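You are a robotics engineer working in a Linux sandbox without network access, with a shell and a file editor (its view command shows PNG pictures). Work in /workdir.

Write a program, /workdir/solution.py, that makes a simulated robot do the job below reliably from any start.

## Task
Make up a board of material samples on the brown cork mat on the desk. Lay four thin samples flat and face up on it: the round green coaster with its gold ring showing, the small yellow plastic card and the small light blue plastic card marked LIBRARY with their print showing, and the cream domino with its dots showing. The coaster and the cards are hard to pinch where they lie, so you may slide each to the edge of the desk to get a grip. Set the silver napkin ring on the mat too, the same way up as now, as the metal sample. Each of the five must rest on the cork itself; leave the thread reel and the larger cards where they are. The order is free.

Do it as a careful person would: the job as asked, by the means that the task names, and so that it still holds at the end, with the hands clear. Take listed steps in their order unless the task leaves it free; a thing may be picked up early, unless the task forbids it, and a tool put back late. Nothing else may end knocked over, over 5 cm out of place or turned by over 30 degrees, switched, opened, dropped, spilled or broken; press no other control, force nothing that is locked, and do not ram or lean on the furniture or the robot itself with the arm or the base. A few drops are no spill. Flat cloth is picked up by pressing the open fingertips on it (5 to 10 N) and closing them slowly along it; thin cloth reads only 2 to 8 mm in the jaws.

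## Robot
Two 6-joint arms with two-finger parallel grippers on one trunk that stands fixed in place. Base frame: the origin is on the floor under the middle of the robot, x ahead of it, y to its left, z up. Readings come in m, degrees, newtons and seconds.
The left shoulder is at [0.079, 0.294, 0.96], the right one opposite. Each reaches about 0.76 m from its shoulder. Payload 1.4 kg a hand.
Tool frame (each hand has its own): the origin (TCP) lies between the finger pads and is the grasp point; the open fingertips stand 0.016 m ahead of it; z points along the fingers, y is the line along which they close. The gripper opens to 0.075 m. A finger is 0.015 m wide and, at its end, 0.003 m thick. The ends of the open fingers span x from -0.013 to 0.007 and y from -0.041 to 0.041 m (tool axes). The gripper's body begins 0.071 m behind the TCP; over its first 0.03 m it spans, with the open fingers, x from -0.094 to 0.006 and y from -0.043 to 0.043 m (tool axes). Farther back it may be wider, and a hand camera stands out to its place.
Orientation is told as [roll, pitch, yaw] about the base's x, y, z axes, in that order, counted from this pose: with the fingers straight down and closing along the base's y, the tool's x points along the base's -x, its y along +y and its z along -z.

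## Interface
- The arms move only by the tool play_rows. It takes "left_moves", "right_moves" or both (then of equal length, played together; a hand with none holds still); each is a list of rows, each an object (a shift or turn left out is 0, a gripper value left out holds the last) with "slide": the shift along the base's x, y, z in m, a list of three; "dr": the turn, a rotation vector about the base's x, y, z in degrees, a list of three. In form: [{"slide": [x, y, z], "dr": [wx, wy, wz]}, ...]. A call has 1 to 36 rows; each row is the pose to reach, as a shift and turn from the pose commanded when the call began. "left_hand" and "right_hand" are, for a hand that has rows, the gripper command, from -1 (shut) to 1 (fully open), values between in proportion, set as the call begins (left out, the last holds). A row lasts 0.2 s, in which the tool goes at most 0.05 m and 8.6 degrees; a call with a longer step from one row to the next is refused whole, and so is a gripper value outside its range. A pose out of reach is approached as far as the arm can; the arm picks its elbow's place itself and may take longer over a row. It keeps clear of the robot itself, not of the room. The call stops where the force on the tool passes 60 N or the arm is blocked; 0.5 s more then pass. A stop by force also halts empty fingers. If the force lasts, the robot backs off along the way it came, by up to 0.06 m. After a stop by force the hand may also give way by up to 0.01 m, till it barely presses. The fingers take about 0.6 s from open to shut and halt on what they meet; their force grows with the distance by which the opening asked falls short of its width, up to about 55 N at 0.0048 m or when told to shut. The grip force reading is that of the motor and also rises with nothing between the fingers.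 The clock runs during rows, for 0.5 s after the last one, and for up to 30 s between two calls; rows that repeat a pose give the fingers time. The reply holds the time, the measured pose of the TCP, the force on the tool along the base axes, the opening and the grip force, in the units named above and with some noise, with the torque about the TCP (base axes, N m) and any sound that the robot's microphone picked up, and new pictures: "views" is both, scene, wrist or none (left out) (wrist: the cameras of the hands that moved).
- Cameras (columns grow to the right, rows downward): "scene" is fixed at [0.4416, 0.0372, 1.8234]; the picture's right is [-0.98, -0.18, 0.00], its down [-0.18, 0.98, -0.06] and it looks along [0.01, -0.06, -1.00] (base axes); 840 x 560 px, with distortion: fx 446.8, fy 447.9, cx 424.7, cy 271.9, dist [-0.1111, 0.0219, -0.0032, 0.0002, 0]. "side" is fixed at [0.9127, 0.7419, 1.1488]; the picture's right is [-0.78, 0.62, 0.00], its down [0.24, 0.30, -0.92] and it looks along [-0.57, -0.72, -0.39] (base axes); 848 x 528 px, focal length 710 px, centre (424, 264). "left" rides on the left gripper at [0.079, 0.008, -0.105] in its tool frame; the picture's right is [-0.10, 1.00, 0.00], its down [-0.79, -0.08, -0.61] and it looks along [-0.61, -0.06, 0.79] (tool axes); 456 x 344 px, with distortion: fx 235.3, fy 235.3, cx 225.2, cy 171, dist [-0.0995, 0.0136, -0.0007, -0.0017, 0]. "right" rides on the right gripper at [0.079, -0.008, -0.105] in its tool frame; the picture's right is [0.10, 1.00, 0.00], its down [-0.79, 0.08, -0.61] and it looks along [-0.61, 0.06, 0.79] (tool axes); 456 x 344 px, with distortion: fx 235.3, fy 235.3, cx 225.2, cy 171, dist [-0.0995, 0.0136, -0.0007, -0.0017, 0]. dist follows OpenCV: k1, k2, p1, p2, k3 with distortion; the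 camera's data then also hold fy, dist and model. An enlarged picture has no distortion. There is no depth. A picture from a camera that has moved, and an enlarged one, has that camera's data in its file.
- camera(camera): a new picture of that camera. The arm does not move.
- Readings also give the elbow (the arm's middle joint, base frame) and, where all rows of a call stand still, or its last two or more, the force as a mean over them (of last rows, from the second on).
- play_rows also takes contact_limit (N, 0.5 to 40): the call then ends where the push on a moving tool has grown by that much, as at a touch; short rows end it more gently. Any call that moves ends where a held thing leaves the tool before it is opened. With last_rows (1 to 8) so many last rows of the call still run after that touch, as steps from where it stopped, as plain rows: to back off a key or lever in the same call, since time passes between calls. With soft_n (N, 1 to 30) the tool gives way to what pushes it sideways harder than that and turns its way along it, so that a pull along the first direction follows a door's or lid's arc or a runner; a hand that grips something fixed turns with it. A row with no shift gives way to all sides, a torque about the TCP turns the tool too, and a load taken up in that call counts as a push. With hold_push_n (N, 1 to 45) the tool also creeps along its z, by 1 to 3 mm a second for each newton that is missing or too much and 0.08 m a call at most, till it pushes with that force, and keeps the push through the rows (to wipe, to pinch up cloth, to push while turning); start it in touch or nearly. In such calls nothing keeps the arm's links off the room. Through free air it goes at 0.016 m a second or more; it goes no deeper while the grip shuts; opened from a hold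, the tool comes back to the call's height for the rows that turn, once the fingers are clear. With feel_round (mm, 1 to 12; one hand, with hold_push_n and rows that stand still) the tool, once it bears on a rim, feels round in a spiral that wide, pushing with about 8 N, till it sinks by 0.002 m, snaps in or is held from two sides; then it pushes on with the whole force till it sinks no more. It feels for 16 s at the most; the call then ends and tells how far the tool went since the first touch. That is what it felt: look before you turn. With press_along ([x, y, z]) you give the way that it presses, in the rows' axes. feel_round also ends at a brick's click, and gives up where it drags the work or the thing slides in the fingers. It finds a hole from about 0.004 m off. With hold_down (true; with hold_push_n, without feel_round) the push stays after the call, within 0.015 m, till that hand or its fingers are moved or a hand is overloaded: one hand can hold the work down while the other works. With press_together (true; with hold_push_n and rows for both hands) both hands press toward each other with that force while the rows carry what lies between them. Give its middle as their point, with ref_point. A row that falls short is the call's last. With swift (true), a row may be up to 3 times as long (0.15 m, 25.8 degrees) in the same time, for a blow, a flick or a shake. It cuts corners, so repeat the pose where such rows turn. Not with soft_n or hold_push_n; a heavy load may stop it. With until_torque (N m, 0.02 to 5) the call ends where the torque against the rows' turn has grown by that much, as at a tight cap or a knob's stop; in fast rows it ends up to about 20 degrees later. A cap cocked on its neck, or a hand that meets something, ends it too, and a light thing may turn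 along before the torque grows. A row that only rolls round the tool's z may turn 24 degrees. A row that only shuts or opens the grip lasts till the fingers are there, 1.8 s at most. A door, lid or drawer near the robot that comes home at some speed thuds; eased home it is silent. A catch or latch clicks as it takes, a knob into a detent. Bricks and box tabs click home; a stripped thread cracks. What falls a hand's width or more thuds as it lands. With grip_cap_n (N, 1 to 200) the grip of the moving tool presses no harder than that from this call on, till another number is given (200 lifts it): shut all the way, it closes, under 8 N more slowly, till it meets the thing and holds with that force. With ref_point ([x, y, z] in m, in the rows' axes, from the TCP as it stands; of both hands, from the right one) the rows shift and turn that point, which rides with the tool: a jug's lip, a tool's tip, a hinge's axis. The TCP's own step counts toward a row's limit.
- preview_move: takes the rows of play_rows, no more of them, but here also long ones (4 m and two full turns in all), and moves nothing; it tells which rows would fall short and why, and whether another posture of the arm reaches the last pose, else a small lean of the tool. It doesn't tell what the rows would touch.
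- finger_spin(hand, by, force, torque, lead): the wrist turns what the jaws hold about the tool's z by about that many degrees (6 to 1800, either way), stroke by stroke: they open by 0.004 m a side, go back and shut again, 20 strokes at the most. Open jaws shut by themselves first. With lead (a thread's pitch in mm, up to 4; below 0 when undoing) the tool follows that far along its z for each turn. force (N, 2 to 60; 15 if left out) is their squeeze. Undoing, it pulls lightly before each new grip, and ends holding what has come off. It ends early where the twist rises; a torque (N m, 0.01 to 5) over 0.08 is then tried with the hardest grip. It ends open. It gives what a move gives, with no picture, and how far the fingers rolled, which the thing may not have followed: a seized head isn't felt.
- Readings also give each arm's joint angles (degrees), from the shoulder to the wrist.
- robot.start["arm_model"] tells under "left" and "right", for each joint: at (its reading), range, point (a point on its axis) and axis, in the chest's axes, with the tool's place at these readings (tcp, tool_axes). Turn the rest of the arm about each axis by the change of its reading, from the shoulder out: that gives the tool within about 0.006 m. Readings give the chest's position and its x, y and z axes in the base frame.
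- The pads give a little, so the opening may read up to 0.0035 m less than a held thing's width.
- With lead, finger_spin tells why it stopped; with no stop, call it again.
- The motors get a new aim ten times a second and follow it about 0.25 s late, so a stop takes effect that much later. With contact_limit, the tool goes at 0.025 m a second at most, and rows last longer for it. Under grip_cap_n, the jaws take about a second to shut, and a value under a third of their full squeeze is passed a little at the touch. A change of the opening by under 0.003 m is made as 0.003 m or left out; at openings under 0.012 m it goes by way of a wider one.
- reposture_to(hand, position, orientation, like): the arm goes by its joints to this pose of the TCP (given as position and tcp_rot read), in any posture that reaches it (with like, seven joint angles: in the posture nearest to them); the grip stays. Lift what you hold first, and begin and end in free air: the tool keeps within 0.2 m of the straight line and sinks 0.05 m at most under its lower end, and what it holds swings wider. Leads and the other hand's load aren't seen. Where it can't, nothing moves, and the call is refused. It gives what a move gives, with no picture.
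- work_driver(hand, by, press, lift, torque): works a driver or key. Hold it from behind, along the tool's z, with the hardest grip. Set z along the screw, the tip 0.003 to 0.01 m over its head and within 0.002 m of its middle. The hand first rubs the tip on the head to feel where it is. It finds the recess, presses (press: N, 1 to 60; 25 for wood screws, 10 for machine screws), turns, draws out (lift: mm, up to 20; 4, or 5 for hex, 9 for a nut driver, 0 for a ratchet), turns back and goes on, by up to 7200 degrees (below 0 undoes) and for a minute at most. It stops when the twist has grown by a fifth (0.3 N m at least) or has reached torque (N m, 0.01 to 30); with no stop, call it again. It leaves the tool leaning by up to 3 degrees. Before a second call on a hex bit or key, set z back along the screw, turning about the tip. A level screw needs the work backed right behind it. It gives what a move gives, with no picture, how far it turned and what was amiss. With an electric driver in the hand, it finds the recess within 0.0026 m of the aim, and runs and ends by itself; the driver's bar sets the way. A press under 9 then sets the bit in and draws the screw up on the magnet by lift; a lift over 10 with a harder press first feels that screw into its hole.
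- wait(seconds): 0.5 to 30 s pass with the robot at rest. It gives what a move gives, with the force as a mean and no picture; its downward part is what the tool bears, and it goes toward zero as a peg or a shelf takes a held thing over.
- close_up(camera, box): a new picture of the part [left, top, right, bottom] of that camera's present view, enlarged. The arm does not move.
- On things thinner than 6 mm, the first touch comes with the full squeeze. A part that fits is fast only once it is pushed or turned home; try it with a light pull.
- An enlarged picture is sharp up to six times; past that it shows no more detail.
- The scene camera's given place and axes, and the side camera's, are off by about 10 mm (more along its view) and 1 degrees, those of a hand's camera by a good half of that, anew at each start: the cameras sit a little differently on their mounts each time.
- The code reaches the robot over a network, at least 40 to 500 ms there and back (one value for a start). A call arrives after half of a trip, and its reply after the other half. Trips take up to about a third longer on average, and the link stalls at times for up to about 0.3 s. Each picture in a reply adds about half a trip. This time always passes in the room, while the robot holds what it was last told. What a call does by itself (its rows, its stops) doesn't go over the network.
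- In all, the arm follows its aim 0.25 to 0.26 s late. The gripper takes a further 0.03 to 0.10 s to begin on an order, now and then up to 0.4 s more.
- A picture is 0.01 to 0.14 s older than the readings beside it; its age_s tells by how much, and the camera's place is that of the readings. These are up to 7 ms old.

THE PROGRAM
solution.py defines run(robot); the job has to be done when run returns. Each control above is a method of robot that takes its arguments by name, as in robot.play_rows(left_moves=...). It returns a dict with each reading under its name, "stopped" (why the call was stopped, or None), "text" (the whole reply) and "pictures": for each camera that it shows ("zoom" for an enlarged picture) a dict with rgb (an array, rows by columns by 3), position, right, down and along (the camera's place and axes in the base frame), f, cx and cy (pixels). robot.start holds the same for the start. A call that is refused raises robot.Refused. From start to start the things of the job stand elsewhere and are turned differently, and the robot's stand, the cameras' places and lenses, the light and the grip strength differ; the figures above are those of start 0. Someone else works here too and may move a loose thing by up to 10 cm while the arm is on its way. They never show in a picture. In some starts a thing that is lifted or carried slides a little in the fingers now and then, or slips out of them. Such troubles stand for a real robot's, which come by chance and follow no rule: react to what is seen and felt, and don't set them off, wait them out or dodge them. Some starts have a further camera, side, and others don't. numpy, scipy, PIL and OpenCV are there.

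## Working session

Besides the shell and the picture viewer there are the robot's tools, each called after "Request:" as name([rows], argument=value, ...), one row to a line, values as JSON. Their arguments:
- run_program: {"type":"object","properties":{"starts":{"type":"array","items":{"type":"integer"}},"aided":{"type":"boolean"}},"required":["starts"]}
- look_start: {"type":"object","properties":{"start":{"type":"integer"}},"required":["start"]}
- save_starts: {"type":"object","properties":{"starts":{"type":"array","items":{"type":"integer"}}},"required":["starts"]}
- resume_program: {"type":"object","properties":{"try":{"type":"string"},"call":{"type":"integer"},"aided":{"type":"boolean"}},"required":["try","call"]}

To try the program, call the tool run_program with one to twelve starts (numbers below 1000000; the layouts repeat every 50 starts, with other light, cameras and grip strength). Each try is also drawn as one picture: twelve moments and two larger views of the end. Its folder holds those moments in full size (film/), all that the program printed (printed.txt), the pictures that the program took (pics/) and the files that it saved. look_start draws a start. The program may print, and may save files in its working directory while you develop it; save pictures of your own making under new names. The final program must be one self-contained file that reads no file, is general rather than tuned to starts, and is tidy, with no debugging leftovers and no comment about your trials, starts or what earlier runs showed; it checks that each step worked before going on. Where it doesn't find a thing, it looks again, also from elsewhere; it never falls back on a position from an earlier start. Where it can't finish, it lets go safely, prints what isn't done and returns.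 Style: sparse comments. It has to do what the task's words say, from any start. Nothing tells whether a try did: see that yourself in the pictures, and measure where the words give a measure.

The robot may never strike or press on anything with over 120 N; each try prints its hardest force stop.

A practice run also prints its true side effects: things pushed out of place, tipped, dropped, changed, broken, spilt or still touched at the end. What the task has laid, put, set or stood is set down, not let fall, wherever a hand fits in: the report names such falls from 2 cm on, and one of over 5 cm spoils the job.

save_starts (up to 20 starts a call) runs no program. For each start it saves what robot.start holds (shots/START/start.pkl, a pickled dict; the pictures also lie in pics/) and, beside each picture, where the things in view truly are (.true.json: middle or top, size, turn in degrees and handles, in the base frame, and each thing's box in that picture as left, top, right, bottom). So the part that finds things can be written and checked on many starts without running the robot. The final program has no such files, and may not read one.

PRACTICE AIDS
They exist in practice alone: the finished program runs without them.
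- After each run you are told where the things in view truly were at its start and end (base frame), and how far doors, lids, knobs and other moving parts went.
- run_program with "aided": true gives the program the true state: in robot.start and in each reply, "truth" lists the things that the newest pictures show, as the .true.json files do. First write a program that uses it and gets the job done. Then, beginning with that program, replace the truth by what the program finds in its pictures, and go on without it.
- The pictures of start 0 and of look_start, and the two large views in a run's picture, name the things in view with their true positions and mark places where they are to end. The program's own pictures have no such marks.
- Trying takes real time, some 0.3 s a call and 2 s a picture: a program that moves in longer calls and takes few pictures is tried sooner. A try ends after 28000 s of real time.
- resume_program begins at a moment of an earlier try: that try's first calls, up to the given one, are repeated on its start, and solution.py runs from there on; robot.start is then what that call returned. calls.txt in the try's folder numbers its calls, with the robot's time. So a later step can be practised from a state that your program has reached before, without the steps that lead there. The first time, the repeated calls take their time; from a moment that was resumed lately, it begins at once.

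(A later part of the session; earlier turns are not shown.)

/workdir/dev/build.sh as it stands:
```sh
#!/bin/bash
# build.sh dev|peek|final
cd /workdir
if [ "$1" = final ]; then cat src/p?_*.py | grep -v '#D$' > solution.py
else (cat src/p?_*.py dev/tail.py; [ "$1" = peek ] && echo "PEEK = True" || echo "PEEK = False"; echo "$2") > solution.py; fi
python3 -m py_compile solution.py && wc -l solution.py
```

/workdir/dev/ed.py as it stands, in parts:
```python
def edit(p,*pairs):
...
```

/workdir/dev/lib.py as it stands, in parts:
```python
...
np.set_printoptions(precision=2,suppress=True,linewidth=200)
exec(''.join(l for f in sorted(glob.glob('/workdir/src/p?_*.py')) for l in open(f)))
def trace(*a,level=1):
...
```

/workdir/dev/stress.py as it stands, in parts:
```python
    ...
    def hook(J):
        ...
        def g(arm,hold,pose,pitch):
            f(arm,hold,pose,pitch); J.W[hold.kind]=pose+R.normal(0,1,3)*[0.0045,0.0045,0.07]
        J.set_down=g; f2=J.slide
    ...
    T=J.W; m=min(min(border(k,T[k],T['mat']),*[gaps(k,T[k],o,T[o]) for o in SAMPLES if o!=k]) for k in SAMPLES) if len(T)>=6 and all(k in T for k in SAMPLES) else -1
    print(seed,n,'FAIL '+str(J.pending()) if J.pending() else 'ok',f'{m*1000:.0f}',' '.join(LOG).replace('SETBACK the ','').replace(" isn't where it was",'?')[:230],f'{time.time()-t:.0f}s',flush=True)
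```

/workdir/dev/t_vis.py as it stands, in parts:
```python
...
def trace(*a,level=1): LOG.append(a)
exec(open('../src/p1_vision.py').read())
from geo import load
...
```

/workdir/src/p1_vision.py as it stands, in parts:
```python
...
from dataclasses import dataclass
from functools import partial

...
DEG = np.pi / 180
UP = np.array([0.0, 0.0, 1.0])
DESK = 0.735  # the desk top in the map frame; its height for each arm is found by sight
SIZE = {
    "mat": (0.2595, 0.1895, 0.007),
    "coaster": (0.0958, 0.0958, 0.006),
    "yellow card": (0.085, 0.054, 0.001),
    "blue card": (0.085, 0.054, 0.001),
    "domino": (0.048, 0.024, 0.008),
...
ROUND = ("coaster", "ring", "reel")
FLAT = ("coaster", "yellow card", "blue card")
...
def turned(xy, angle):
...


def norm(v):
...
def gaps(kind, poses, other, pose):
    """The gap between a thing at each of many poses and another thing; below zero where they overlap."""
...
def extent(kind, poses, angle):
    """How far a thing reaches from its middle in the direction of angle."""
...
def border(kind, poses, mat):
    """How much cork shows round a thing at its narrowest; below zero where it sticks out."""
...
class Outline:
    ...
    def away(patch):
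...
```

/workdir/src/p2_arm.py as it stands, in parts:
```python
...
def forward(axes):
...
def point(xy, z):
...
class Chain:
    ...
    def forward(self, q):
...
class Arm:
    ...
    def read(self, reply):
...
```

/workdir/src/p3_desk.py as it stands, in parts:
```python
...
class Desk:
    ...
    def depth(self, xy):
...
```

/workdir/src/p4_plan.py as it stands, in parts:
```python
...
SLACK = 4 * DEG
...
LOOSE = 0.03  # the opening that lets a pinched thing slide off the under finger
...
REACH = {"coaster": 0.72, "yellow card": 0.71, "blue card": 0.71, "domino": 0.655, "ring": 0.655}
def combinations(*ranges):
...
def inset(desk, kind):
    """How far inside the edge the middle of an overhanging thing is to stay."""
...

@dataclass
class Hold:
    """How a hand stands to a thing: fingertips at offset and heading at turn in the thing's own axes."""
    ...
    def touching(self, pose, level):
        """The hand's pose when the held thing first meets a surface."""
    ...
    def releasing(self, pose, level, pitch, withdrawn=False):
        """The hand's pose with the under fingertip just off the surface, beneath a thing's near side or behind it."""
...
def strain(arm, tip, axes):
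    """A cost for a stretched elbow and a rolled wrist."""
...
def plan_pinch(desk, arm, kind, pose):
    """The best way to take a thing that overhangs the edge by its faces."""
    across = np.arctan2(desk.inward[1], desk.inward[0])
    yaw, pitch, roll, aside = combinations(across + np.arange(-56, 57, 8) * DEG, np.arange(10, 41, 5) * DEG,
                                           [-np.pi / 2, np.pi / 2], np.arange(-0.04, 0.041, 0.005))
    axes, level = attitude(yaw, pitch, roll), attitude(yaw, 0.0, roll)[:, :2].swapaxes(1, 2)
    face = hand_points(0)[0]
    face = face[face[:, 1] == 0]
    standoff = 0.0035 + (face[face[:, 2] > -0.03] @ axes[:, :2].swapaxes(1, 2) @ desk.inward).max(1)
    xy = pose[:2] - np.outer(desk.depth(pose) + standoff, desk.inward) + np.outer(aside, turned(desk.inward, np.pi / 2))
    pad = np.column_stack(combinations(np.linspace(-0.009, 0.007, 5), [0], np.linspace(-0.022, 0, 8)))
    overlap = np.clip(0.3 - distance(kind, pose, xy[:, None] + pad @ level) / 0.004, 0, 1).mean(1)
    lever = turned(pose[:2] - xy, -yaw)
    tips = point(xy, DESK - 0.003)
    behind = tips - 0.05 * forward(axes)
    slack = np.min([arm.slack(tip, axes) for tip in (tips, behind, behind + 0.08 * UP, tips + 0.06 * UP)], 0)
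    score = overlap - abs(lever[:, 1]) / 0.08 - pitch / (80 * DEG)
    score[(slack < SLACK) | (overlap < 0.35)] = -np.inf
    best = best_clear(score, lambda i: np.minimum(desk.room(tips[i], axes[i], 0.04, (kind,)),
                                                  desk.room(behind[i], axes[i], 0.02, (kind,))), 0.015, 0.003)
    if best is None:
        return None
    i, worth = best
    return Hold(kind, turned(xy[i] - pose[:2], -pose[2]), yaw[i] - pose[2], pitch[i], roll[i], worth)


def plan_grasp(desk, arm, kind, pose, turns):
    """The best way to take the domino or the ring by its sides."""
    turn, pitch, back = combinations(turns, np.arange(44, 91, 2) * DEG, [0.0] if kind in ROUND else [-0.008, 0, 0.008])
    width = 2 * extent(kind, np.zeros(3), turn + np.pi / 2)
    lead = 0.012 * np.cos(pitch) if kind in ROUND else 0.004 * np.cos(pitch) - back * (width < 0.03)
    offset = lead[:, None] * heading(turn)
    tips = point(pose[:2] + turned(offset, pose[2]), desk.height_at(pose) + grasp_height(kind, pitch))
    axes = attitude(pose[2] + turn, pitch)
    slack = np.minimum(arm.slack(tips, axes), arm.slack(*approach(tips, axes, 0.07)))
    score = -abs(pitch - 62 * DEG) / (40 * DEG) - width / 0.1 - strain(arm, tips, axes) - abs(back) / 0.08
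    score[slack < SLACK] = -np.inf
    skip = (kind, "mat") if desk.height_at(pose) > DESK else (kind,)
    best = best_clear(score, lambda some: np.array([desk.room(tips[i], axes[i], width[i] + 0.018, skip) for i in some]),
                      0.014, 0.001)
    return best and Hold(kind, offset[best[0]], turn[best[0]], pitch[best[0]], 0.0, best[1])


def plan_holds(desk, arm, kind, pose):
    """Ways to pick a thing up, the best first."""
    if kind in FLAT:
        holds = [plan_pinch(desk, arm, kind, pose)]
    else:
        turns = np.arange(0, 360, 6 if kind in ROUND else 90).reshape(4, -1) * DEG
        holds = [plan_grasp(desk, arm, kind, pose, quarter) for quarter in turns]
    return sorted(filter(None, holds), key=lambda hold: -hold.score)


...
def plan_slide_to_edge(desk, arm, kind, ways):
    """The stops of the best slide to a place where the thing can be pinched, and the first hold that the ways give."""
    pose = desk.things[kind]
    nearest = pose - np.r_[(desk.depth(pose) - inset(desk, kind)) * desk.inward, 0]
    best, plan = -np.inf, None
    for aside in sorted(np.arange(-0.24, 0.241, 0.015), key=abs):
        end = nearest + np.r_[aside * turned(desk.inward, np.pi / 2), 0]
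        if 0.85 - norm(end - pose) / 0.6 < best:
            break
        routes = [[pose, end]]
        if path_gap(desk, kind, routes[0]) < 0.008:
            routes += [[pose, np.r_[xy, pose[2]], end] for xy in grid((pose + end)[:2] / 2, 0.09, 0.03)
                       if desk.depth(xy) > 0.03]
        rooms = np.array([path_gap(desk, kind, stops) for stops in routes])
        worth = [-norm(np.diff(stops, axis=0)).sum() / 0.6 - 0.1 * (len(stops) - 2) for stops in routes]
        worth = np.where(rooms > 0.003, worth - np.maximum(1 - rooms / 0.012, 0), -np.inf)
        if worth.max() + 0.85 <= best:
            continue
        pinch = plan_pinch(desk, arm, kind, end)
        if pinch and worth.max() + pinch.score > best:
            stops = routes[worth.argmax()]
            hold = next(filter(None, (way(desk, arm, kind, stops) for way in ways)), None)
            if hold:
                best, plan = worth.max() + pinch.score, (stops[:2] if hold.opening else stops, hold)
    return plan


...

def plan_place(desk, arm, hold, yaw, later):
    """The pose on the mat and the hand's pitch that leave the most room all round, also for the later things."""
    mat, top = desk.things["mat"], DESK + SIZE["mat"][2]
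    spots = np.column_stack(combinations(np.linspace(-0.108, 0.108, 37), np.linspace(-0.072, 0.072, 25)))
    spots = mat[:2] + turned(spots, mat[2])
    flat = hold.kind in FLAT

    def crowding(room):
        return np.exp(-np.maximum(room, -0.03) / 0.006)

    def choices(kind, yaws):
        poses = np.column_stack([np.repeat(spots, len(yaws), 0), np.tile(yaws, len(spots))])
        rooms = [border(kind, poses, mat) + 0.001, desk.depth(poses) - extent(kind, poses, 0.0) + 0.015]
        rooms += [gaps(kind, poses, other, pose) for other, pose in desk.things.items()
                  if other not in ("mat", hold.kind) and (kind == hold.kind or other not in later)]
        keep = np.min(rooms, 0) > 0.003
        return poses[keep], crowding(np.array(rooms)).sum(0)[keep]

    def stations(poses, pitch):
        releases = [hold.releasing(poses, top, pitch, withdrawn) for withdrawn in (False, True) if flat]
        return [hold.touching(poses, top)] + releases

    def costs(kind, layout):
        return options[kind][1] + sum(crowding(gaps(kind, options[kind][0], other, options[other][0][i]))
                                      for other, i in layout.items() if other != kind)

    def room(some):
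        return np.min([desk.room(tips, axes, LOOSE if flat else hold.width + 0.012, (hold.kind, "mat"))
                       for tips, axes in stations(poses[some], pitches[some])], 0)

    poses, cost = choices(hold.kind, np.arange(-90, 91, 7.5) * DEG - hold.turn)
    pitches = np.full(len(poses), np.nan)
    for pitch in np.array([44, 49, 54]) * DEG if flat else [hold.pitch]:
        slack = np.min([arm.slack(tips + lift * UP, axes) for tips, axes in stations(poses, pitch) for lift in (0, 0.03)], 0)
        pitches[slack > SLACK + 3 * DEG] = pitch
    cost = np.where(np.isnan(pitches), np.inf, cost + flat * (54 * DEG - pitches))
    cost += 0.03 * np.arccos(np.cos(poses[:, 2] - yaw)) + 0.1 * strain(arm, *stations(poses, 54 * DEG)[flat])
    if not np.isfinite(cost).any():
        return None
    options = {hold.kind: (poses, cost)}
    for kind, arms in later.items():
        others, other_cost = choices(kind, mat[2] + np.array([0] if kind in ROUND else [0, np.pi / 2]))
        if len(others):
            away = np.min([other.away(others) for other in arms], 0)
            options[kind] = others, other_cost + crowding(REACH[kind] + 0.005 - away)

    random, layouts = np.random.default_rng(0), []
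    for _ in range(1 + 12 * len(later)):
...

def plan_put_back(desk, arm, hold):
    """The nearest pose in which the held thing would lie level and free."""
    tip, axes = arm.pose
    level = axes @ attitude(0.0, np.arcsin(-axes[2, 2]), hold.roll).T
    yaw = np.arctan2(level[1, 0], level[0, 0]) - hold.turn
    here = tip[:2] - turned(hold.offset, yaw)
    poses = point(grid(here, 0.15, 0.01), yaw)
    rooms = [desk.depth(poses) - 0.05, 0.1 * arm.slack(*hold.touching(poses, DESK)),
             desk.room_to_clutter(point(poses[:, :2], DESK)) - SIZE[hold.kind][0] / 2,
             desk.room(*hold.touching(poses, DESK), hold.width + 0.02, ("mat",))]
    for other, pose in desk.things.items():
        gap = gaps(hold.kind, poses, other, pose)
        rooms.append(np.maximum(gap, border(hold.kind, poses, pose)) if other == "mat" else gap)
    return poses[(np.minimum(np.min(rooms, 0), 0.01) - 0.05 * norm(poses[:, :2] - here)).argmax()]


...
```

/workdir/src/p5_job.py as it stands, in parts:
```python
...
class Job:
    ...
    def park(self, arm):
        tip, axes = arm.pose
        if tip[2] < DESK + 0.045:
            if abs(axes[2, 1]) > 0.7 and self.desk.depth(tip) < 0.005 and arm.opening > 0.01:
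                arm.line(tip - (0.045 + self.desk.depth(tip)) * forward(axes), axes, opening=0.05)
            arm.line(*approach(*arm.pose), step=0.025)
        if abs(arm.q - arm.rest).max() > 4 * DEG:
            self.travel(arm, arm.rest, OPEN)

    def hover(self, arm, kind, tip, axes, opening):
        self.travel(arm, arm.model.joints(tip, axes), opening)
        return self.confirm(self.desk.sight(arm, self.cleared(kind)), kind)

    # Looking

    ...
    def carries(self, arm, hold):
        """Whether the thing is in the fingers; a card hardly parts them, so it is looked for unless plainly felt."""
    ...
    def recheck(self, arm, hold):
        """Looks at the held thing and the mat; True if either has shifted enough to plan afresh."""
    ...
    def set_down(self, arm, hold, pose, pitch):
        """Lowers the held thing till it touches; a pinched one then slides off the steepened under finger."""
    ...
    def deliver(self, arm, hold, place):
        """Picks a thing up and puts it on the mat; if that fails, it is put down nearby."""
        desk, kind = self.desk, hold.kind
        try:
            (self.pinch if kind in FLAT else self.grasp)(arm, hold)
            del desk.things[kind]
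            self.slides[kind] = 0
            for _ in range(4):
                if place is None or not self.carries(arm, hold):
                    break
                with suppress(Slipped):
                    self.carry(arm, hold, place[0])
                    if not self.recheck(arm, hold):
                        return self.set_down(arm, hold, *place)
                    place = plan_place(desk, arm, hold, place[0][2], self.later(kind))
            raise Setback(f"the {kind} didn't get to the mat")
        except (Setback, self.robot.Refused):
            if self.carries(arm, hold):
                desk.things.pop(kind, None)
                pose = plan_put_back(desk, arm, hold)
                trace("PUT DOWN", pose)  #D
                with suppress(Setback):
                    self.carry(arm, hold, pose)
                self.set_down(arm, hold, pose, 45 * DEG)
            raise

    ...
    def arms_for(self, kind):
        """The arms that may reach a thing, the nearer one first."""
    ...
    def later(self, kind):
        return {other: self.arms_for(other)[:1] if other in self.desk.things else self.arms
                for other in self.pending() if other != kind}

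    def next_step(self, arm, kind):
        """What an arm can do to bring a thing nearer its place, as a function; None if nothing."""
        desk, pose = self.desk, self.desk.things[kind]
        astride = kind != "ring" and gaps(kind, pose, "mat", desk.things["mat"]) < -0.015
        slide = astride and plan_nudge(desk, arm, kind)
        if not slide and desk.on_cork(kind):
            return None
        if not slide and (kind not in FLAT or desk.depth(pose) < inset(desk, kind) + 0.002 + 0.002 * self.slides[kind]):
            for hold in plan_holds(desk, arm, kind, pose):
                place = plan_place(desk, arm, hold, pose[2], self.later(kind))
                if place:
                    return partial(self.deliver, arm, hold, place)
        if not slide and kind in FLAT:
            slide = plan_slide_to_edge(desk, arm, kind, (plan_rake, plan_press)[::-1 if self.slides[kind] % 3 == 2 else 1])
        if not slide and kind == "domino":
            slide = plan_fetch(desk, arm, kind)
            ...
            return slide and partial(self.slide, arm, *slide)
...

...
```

View /workdir/view/m.png

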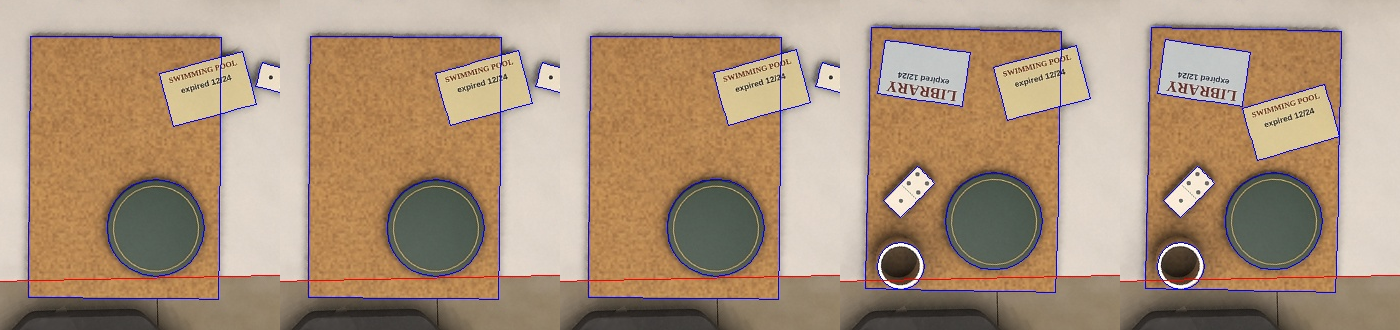

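```bash
cd /workdir && cat > /tmp/e.py <<'E'
exec(open('dev/ed.py').read())
s=open('src/p4_plan.py').read()
a=s.index('def plan_place('); b=s.index('def plan_put_back')
s=s[:a]+'''def crowding(room):
    return np.exp(-np.maximum(room, -0.03) / 0.006)


def free_places(desk, kind, yaws, skip):
    """Poses on the cork that are clear of all but the skipped things, and how crowded each is."""
    mat = desk.things["mat"]
    x, y, yaw = combinations(np.linspace(-0.108, 0.108, 37), np.linspace(-0.072, 0.072, 25), yaws)
    poses = point(mat[:2] + turned(np.column_stack([x, y]), mat[2]), yaw)
    rooms = [border(kind, poses, mat) + 0.001, desk.depth(poses) - extent(kind, poses, 0.0) + 0.015]
    rooms += [gaps(kind, poses, other, pose) for other, pose in desk.things.items() if other not in ("mat", kind, *skip)]
    keep = np.min(rooms, 0) > 0.003
    return poses[keep], crowding(np.array(rooms)).sum(0)[keep]


def reachable_places(desk, arm, hold, step, skip=()):
    """The free places at which an arm can set a held thing down, with their costs and the hand's pitches."""
    flat = hold.kind in FLAT
    poses, cost = free_places(desk, hold.kind, np.arange(-90, 91, step) * DEG - hold.turn, skip)
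    pitches = np.zeros(len(poses))
    for pitch in np.array([44, 49, 54]) * DEG if flat else [hold.pitch]:
        slack = [arm.slack(tips + lift * UP, axes) for tips, axes in hold.stations(poses, pitch) for lift in (0, 0.03)]
        pitches[np.min(slack, 0) > SLACK + 3 * DEG] = pitch
    cost += flat * (54 * DEG - pitches) + 0.1 * strain(arm, *hold.stations(poses, 54 * DEG)[flat])
    return poses[pitches > 0], cost[pitches > 0], pitches[pitches > 0]


def foreseen_places(desk, arm, kind, skip):
    """The places that a thing which comes later is likely to have, with their costs."""
    if kind in FLAT and kind not in ROUND and kind in desk.things:
        pinches = [(plan_pinch(desk, arm, kind, end), norm(end - desk.things[kind])) for end in edge_places(desk, kind, 0.06)]
        pinch, _ = max(pinches, key=lambda entry: entry[0].score - entry[1] / 0.6 if entry[0] else -np.inf)
        if pinch:
            return reachable_places(desk, arm, pinch, 12, skip)[:2]
    poses, cost = free_places(desk, kind, desk.things["mat"][2] + np.array([0] if kind in ROUND else [0, np.pi / 2]), skip)
    return poses, cost + crowding(REACH[kind] + 0.005 - arm.away(poses))


def plan_place(desk, arm, hold, yaw, later):
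    """The pose on the mat and the hand's pitch that leave the most room all round, also for the later things."""
    def costs(kind, layout):
        return options[kind][1] + sum(pressure(kind, other, i) for other, i in layout.items() if other != kind)

    @lru_cache(None)
    def pressure(kind, other, i):
        return crowding(gaps(kind, options[kind][0], other, options[other][0][i]))

    def room(some):
        return np.min([desk.room(tips, axes, LOOSE if hold.kind in FLAT else hold.width + 0.012, (hold.kind, "mat"))
                       for tips, axes in hold.stations(poses[some], pitches[some])], 0)

    poses, cost, pitches = reachable_places(desk, arm, hold, 7.5)
    if not len(poses):
        return None
    options = {kind: foreseen_places(desk, other, kind, (hold.kind, *later)) for kind, other in later.items()}
    options = {kind: option for kind, option in options.items() if len(option[0])}
    options[hold.kind] = poses, cost + 0.03 * np.arccos(np.cos(poses[:, 2] - yaw))
    random, layouts = np.random.default_rng(0), []
    for _ in range(1 + 12 * len(later)):
        layout = {kind: random.integers(len(option[0])) for kind, option in options.items()}
        for kind in 4 * list(random.permutation(list(options))):
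            layout[kind] = costs(kind, layout).argmin()
        layouts.append((sum(costs(kind, layout)[i] + options[kind][1][i] for kind, i in layout.items()), layout))
    total, layout = min(layouts, key=lambda entry: entry[0])
    best = best_clear(-2 * costs(hold.kind, layout), room, 0.006, -0.001)
    trace("layout", total / 2, best, {k: options[k][0][i].round(3) for k, i in layout.items()}, level=2)  #D
    return best and (poses[best[0]], pitches[best[0]])


'''+s[b:]
open('src/p4_plan.py','w').write(s)
edit('src/p1_vision.py',('from functools import partial','from functools import lru_cache, partial'))
edit('src/p4_plan.py',
('''* forward(axes), axes


def best_clear''','''* forward(axes), axes

    def stations(self, pose, pitch):
        """The hand's poses as it sets the thing down on the mat."""
        top = DESK + SIZE["mat"][2]
        releases = [self.releasing(pose, top, pitch, withdrawn) for withdrawn in (False, True) if self.kind in FLAT]
        return [self.touching(pose, top)] + releases


def best_clear'''),
('''@dataclass
class Hold:''','''def edge_places(desk, kind, step):
    """Poses in which a thing overhangs the edge, the nearest first."""
    pose = desk.things[kind]
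    nearest = pose[:2] - (desk.depth(pose) - inset(desk, kind)) * desk.inward
    asides = sorted(np.arange(-0.24, 0.241, step), key=abs)
    return point(nearest + np.outer(asides, turned(desk.inward, np.pi / 2)), pose[2])


@dataclass
class Hold:'''),
('''    nearest = pose - np.r_[(desk.depth(pose) - inset(desk, kind)) * desk.inward, 0]
    best, plan = -np.inf, None
    for aside in sorted(np.arange(-0.24, 0.241, 0.015), key=abs):
        end = nearest + np.r_[aside * turned(desk.inward, np.pi / 2), 0]
''','''    best, plan = -np.inf, None
    for end in edge_places(desk, kind, 0.015):
'''))
edit('src/p5_job.py',
('''        return {other: self.arms_for(other)[:1] if other in self.desk.things else self.arms
''','''        """The other things that still need a place, each with the arm that is likely to bring it."""
        return {other: self.arms_for(other)[0] if other in self.desk.things else self.arms[0]
'''),
('''                    if not self.recheck(arm, hold):
''','''                    if not self.recheck(arm, hold) and self.carries(arm, hold):
'''))
edit('dev/stress.py',
("f(arm,hold,pose,pitch); J.W","M.append(min(border(hold.kind,pose,o) if k=='mat' else gaps(hold.kind,pose,k,o) for k,o in J.W.items() if k!=hold.kind)*1000); f(arm,hold,pose,pitch); J.W"),
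("done=[]\n","done=[]; M=[]\n"),
("f'{m*1000:.0f}',","f'{m*1000:.0f}',','.join(f'{x:.0f}' for x in M),"))
E
cp -r src /tmp/src_018; python3 /tmp/e.py; mkdir -p /tmp/old && rm -rf /tmp/old/* && cp -r /tmp/src_018 /tmp/old/src && cp -r dev /tmp/old/ && ln -s /workdir/runs /tmp/old/runs && sed -i 's#/workdir/src#/tmp/old/src#' /tmp/old/dev/lib.py
export OMP_NUM_THREADS=1 OPENBLAS_NUM_THREADS=1; (python3 dev/stress.py 1 > /tmp/st1.txt 2>&1 & (cd /tmp/old; python3 dev/stress.py 1 > /tmp/st2.txt 2>&1); wait) & sleep 575; wc -l /tmp/st?.txt
```

```text
  37 /tmp/st1.txt
  39 /tmp/st2.txt
  76 total
```

```bash
cd /workdir && sleep 100; cat > dev/stsum.py <<'E'
import sys,numpy as np
for f in sys.argv[1:]:
    L=[l.split() for l in open(f)]; bad=[' '.join(l) for l in L if len(l)<5 or l[2]!='ok']; L=[l for l in L if len(l)>4 and l[2]=='ok']
    M=np.array([list(map(float,l[4].split(',')))[:5] for l in L])
    print(f,len(L),'mean',M.mean(0).round(),'p10',np.percentile(M,10,axis=0).round(),'min',M.min(0),'final',np.sort([int(l[3]) for l in L])[:10],'t',np.mean([int(l[-1][:-1]) for l in L]),*bad[:8],sep=' ')
E
python3 dev/stsum.py /tmp/st1.txt /tmp/st2.txt
```

```text
/tmp/st1.txt 39 mean [18. 16. 17. 19. 18.] p10 [16. 11. 11. 15. 14.] min [10.  8.  9.  8. 11.] final [2 3 5 6 6 6 6 7 7 7] t 15.435897435897436 1 8 FAIL ['ring'] -216 23,19,18,23 rC <coaster?> rC pC rY pY rB pB sD gD <NO STEP ring left> <NO STEP ring left> <NO STEP ring left> 17s
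/tmp/st2.txt 40 mean [18. 18. 14. 18. 17.] p10 [16. 13.  9. 13. 12.] min [11. 12.  6.  2.  8.] final [0 2 3 4 5 5 5 5 6 6] t 14.5
```

```bash
cd /workdir && cat > /tmp/d.py <<'E'
import sys; sys.argv=['x','1','8']
exec(open('dev/stress.py').read())
d=J.desk; print(d.things, d.inward,d.offset)
for arm in J.arms:
    print(arm.side,arm.away(d.things['ring']),arm.model.values[:11]*np.r_[[1000]*3,[57]*8])
    for h in plan_holds(d,arm,'ring',d.things['ring']):
        p=reachable_places(d,arm,h,7.5); print(h,len(p[0]),p[0][p[1].argsort()[:3]],len(free_places(d,'ring',[0],())[0]))
E
python3 /tmp/d.py; grep "^1 8 " /tmp/st2.txt
```

```text
1 8 FAIL ['ring'] -216 23,19,18,23 rC <coaster?> rC pC rY pY rB pB sD gD <NO STEP ring left> <NO STEP ring left> <NO STEP ring left> 16s
{'mat': array([0.54, 0.03, 1.56]), 'ring': array([0.6 , 0.36, 0.  ]), 'reel': array([ 0.68, -0.29,  0.  ]), 'coaster': array([ 0.52, -0.01,  1.76]), 'yellow card': array([0.59, 0.1 , 1.5 ]), 'blue card': array([0.51, 0.09, 1.65]), 'domino': array([ 0.59,  0.01, -1.55])} [ 1.   -0.03] 0.4677253085062773
left 0.5427084139105319 [ 0.    0.    0.31  0.    0.    2.   -0.71  0.41  2.71 -2.85 -0.6 ]
Hold(kind='ring', offset=array([0.01, 0.  ]), turn=np.float64(0.10471975511965978), pitch=np.float64(1.0821041362364843), roll=0.0, score=np.float64(-0.4521365394112593), opening=0.0) 0 [] 35
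Hold(kind='ring', offset=array([ 0.01, -0.  ]), turn=np.float64(6.178465552059927), pitch=np.float64(1.0821041362364843), roll=0.0, score=np.float64(-0.5019233048195568), opening=0.0) 0 [] 35
right 0.8493416751809597 [ 0.    0.    4.18  0.    0.    2.5  -0.21  0.56 -1.47  1.52  6.29]
1 8 ok 5 22,21,12,22,9 rC <coaster?> rC pC rY pY rB pB sD gD gR 15s
```

```bash
cd /workdir && cat > /tmp/e.py <<'E'
exec(open('dev/ed.py').read())
edit('src/p4_plan.py',
('''def plan_grasp(desk, arm, kind, pose, turns):''','''def plan_grasp(desk, arm, kind, pose, turns, steepest):'''),
('''combinations(turns, np.arange(44, 91, 2) * DEG, [0.0] if kind in ROUND else [-0.008, 0, 0.008])''',
 '''combinations(turns, np.arange(44, steepest + 1, 2) * DEG, [0] if kind in ROUND else [-0.008, 0, 0.008])'''),
('''    """Ways to pick a thing up, the best first."""''','''    """Ways to pick a thing up; with flatter fingers it can be set down farther out."""'''),
('''pose, quarter) for quarter in turns]
    return sorted(filter(None, holds), key=lambda hold: -hold.score)
''','''pose, quarter, steepest) for quarter in turns for steepest in (44, 52, 90)]
    return list({hold.score: hold for hold in holds if hold}.values())
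'''),
('''    """The pose on the mat and the hand's pitch that leave the most room all round, also for the later things."""''',
'''    """The pose on the mat that leaves most room all round, also for the later things; the hand's pitch; its worth."""'''),
('''    return best and (poses[best[0]], pitches[best[0]])
''','''    if best is None:
        return None
    i, worth = best
    return poses[i], pitches[i], worth + 2 * costs(hold.kind, layout).min() - total


def plan_delivery(desk, arm, kind, later):
    """The hold and the place that go best together."""
    pose = desk.things[kind]
    plans = [(hold, plan_place(desk, arm, hold, pose[2], later)) for hold in plan_holds(desk, arm, kind, pose)]
    return max((plan for plan in plans if plan[1]), key=lambda plan: plan[0].score + plan[1][2], default=None)
'''))
edit('src/p5_job.py',
('''            for hold in plan_holds(desk, arm, kind, pose):
                place = plan_place(desk, arm, hold, pose[2], self.later(kind))
                if place:
                    return partial(self.deliver, arm, hold, place)
''','''            delivery = plan_delivery(desk, arm, kind, self.later(kind))
            if delivery:
                return partial(self.deliver, arm, *delivery)
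'''),
("self.set_down(arm, hold, *place)","self.set_down(arm, hold, *place[:2])"))
E
python3 /tmp/e.py
export OMP_NUM_THREADS=1 OPENBLAS_NUM_THREADS=1; python3 dev/stress.py 1 > /tmp/st1.txt 2>&1 & python3 dev/stress.py 3 > /tmp/st2.txt 2>&1; wait; python3 dev/stsum.py /tmp/st1.txt /tmp/st2.txt
```

```text
Still running in the background as job /tmp/bash_jobs.1000/4ede8154b004 (pid 6921).
```

```bash
cd /workdir && cat /tmp/bash_jobs.1000/4ede8154b004/stdout; cat /tmp/st?.txt | grep "NO STEP\|slack\|travel\|PUT" ; dev/build.sh dev
```

```text
/tmp/st1.txt 40 mean [18. 16. 17. 20. 19.] p10 [16. 11. 11. 15. 15.] min [10.  8.  9. 12. 11.] final [2 3 5 6 6 6 6 7 7 7] t 16.225
/tmp/st2.txt 40 mean [17. 16. 16. 21. 19.] p10 [10. 13. 10. 15. 13.] min [10.  8.  7. 14. 12.] final [3 4 4 5 5 5 5 5 6 6] t 16.35
1877 solution.py
```

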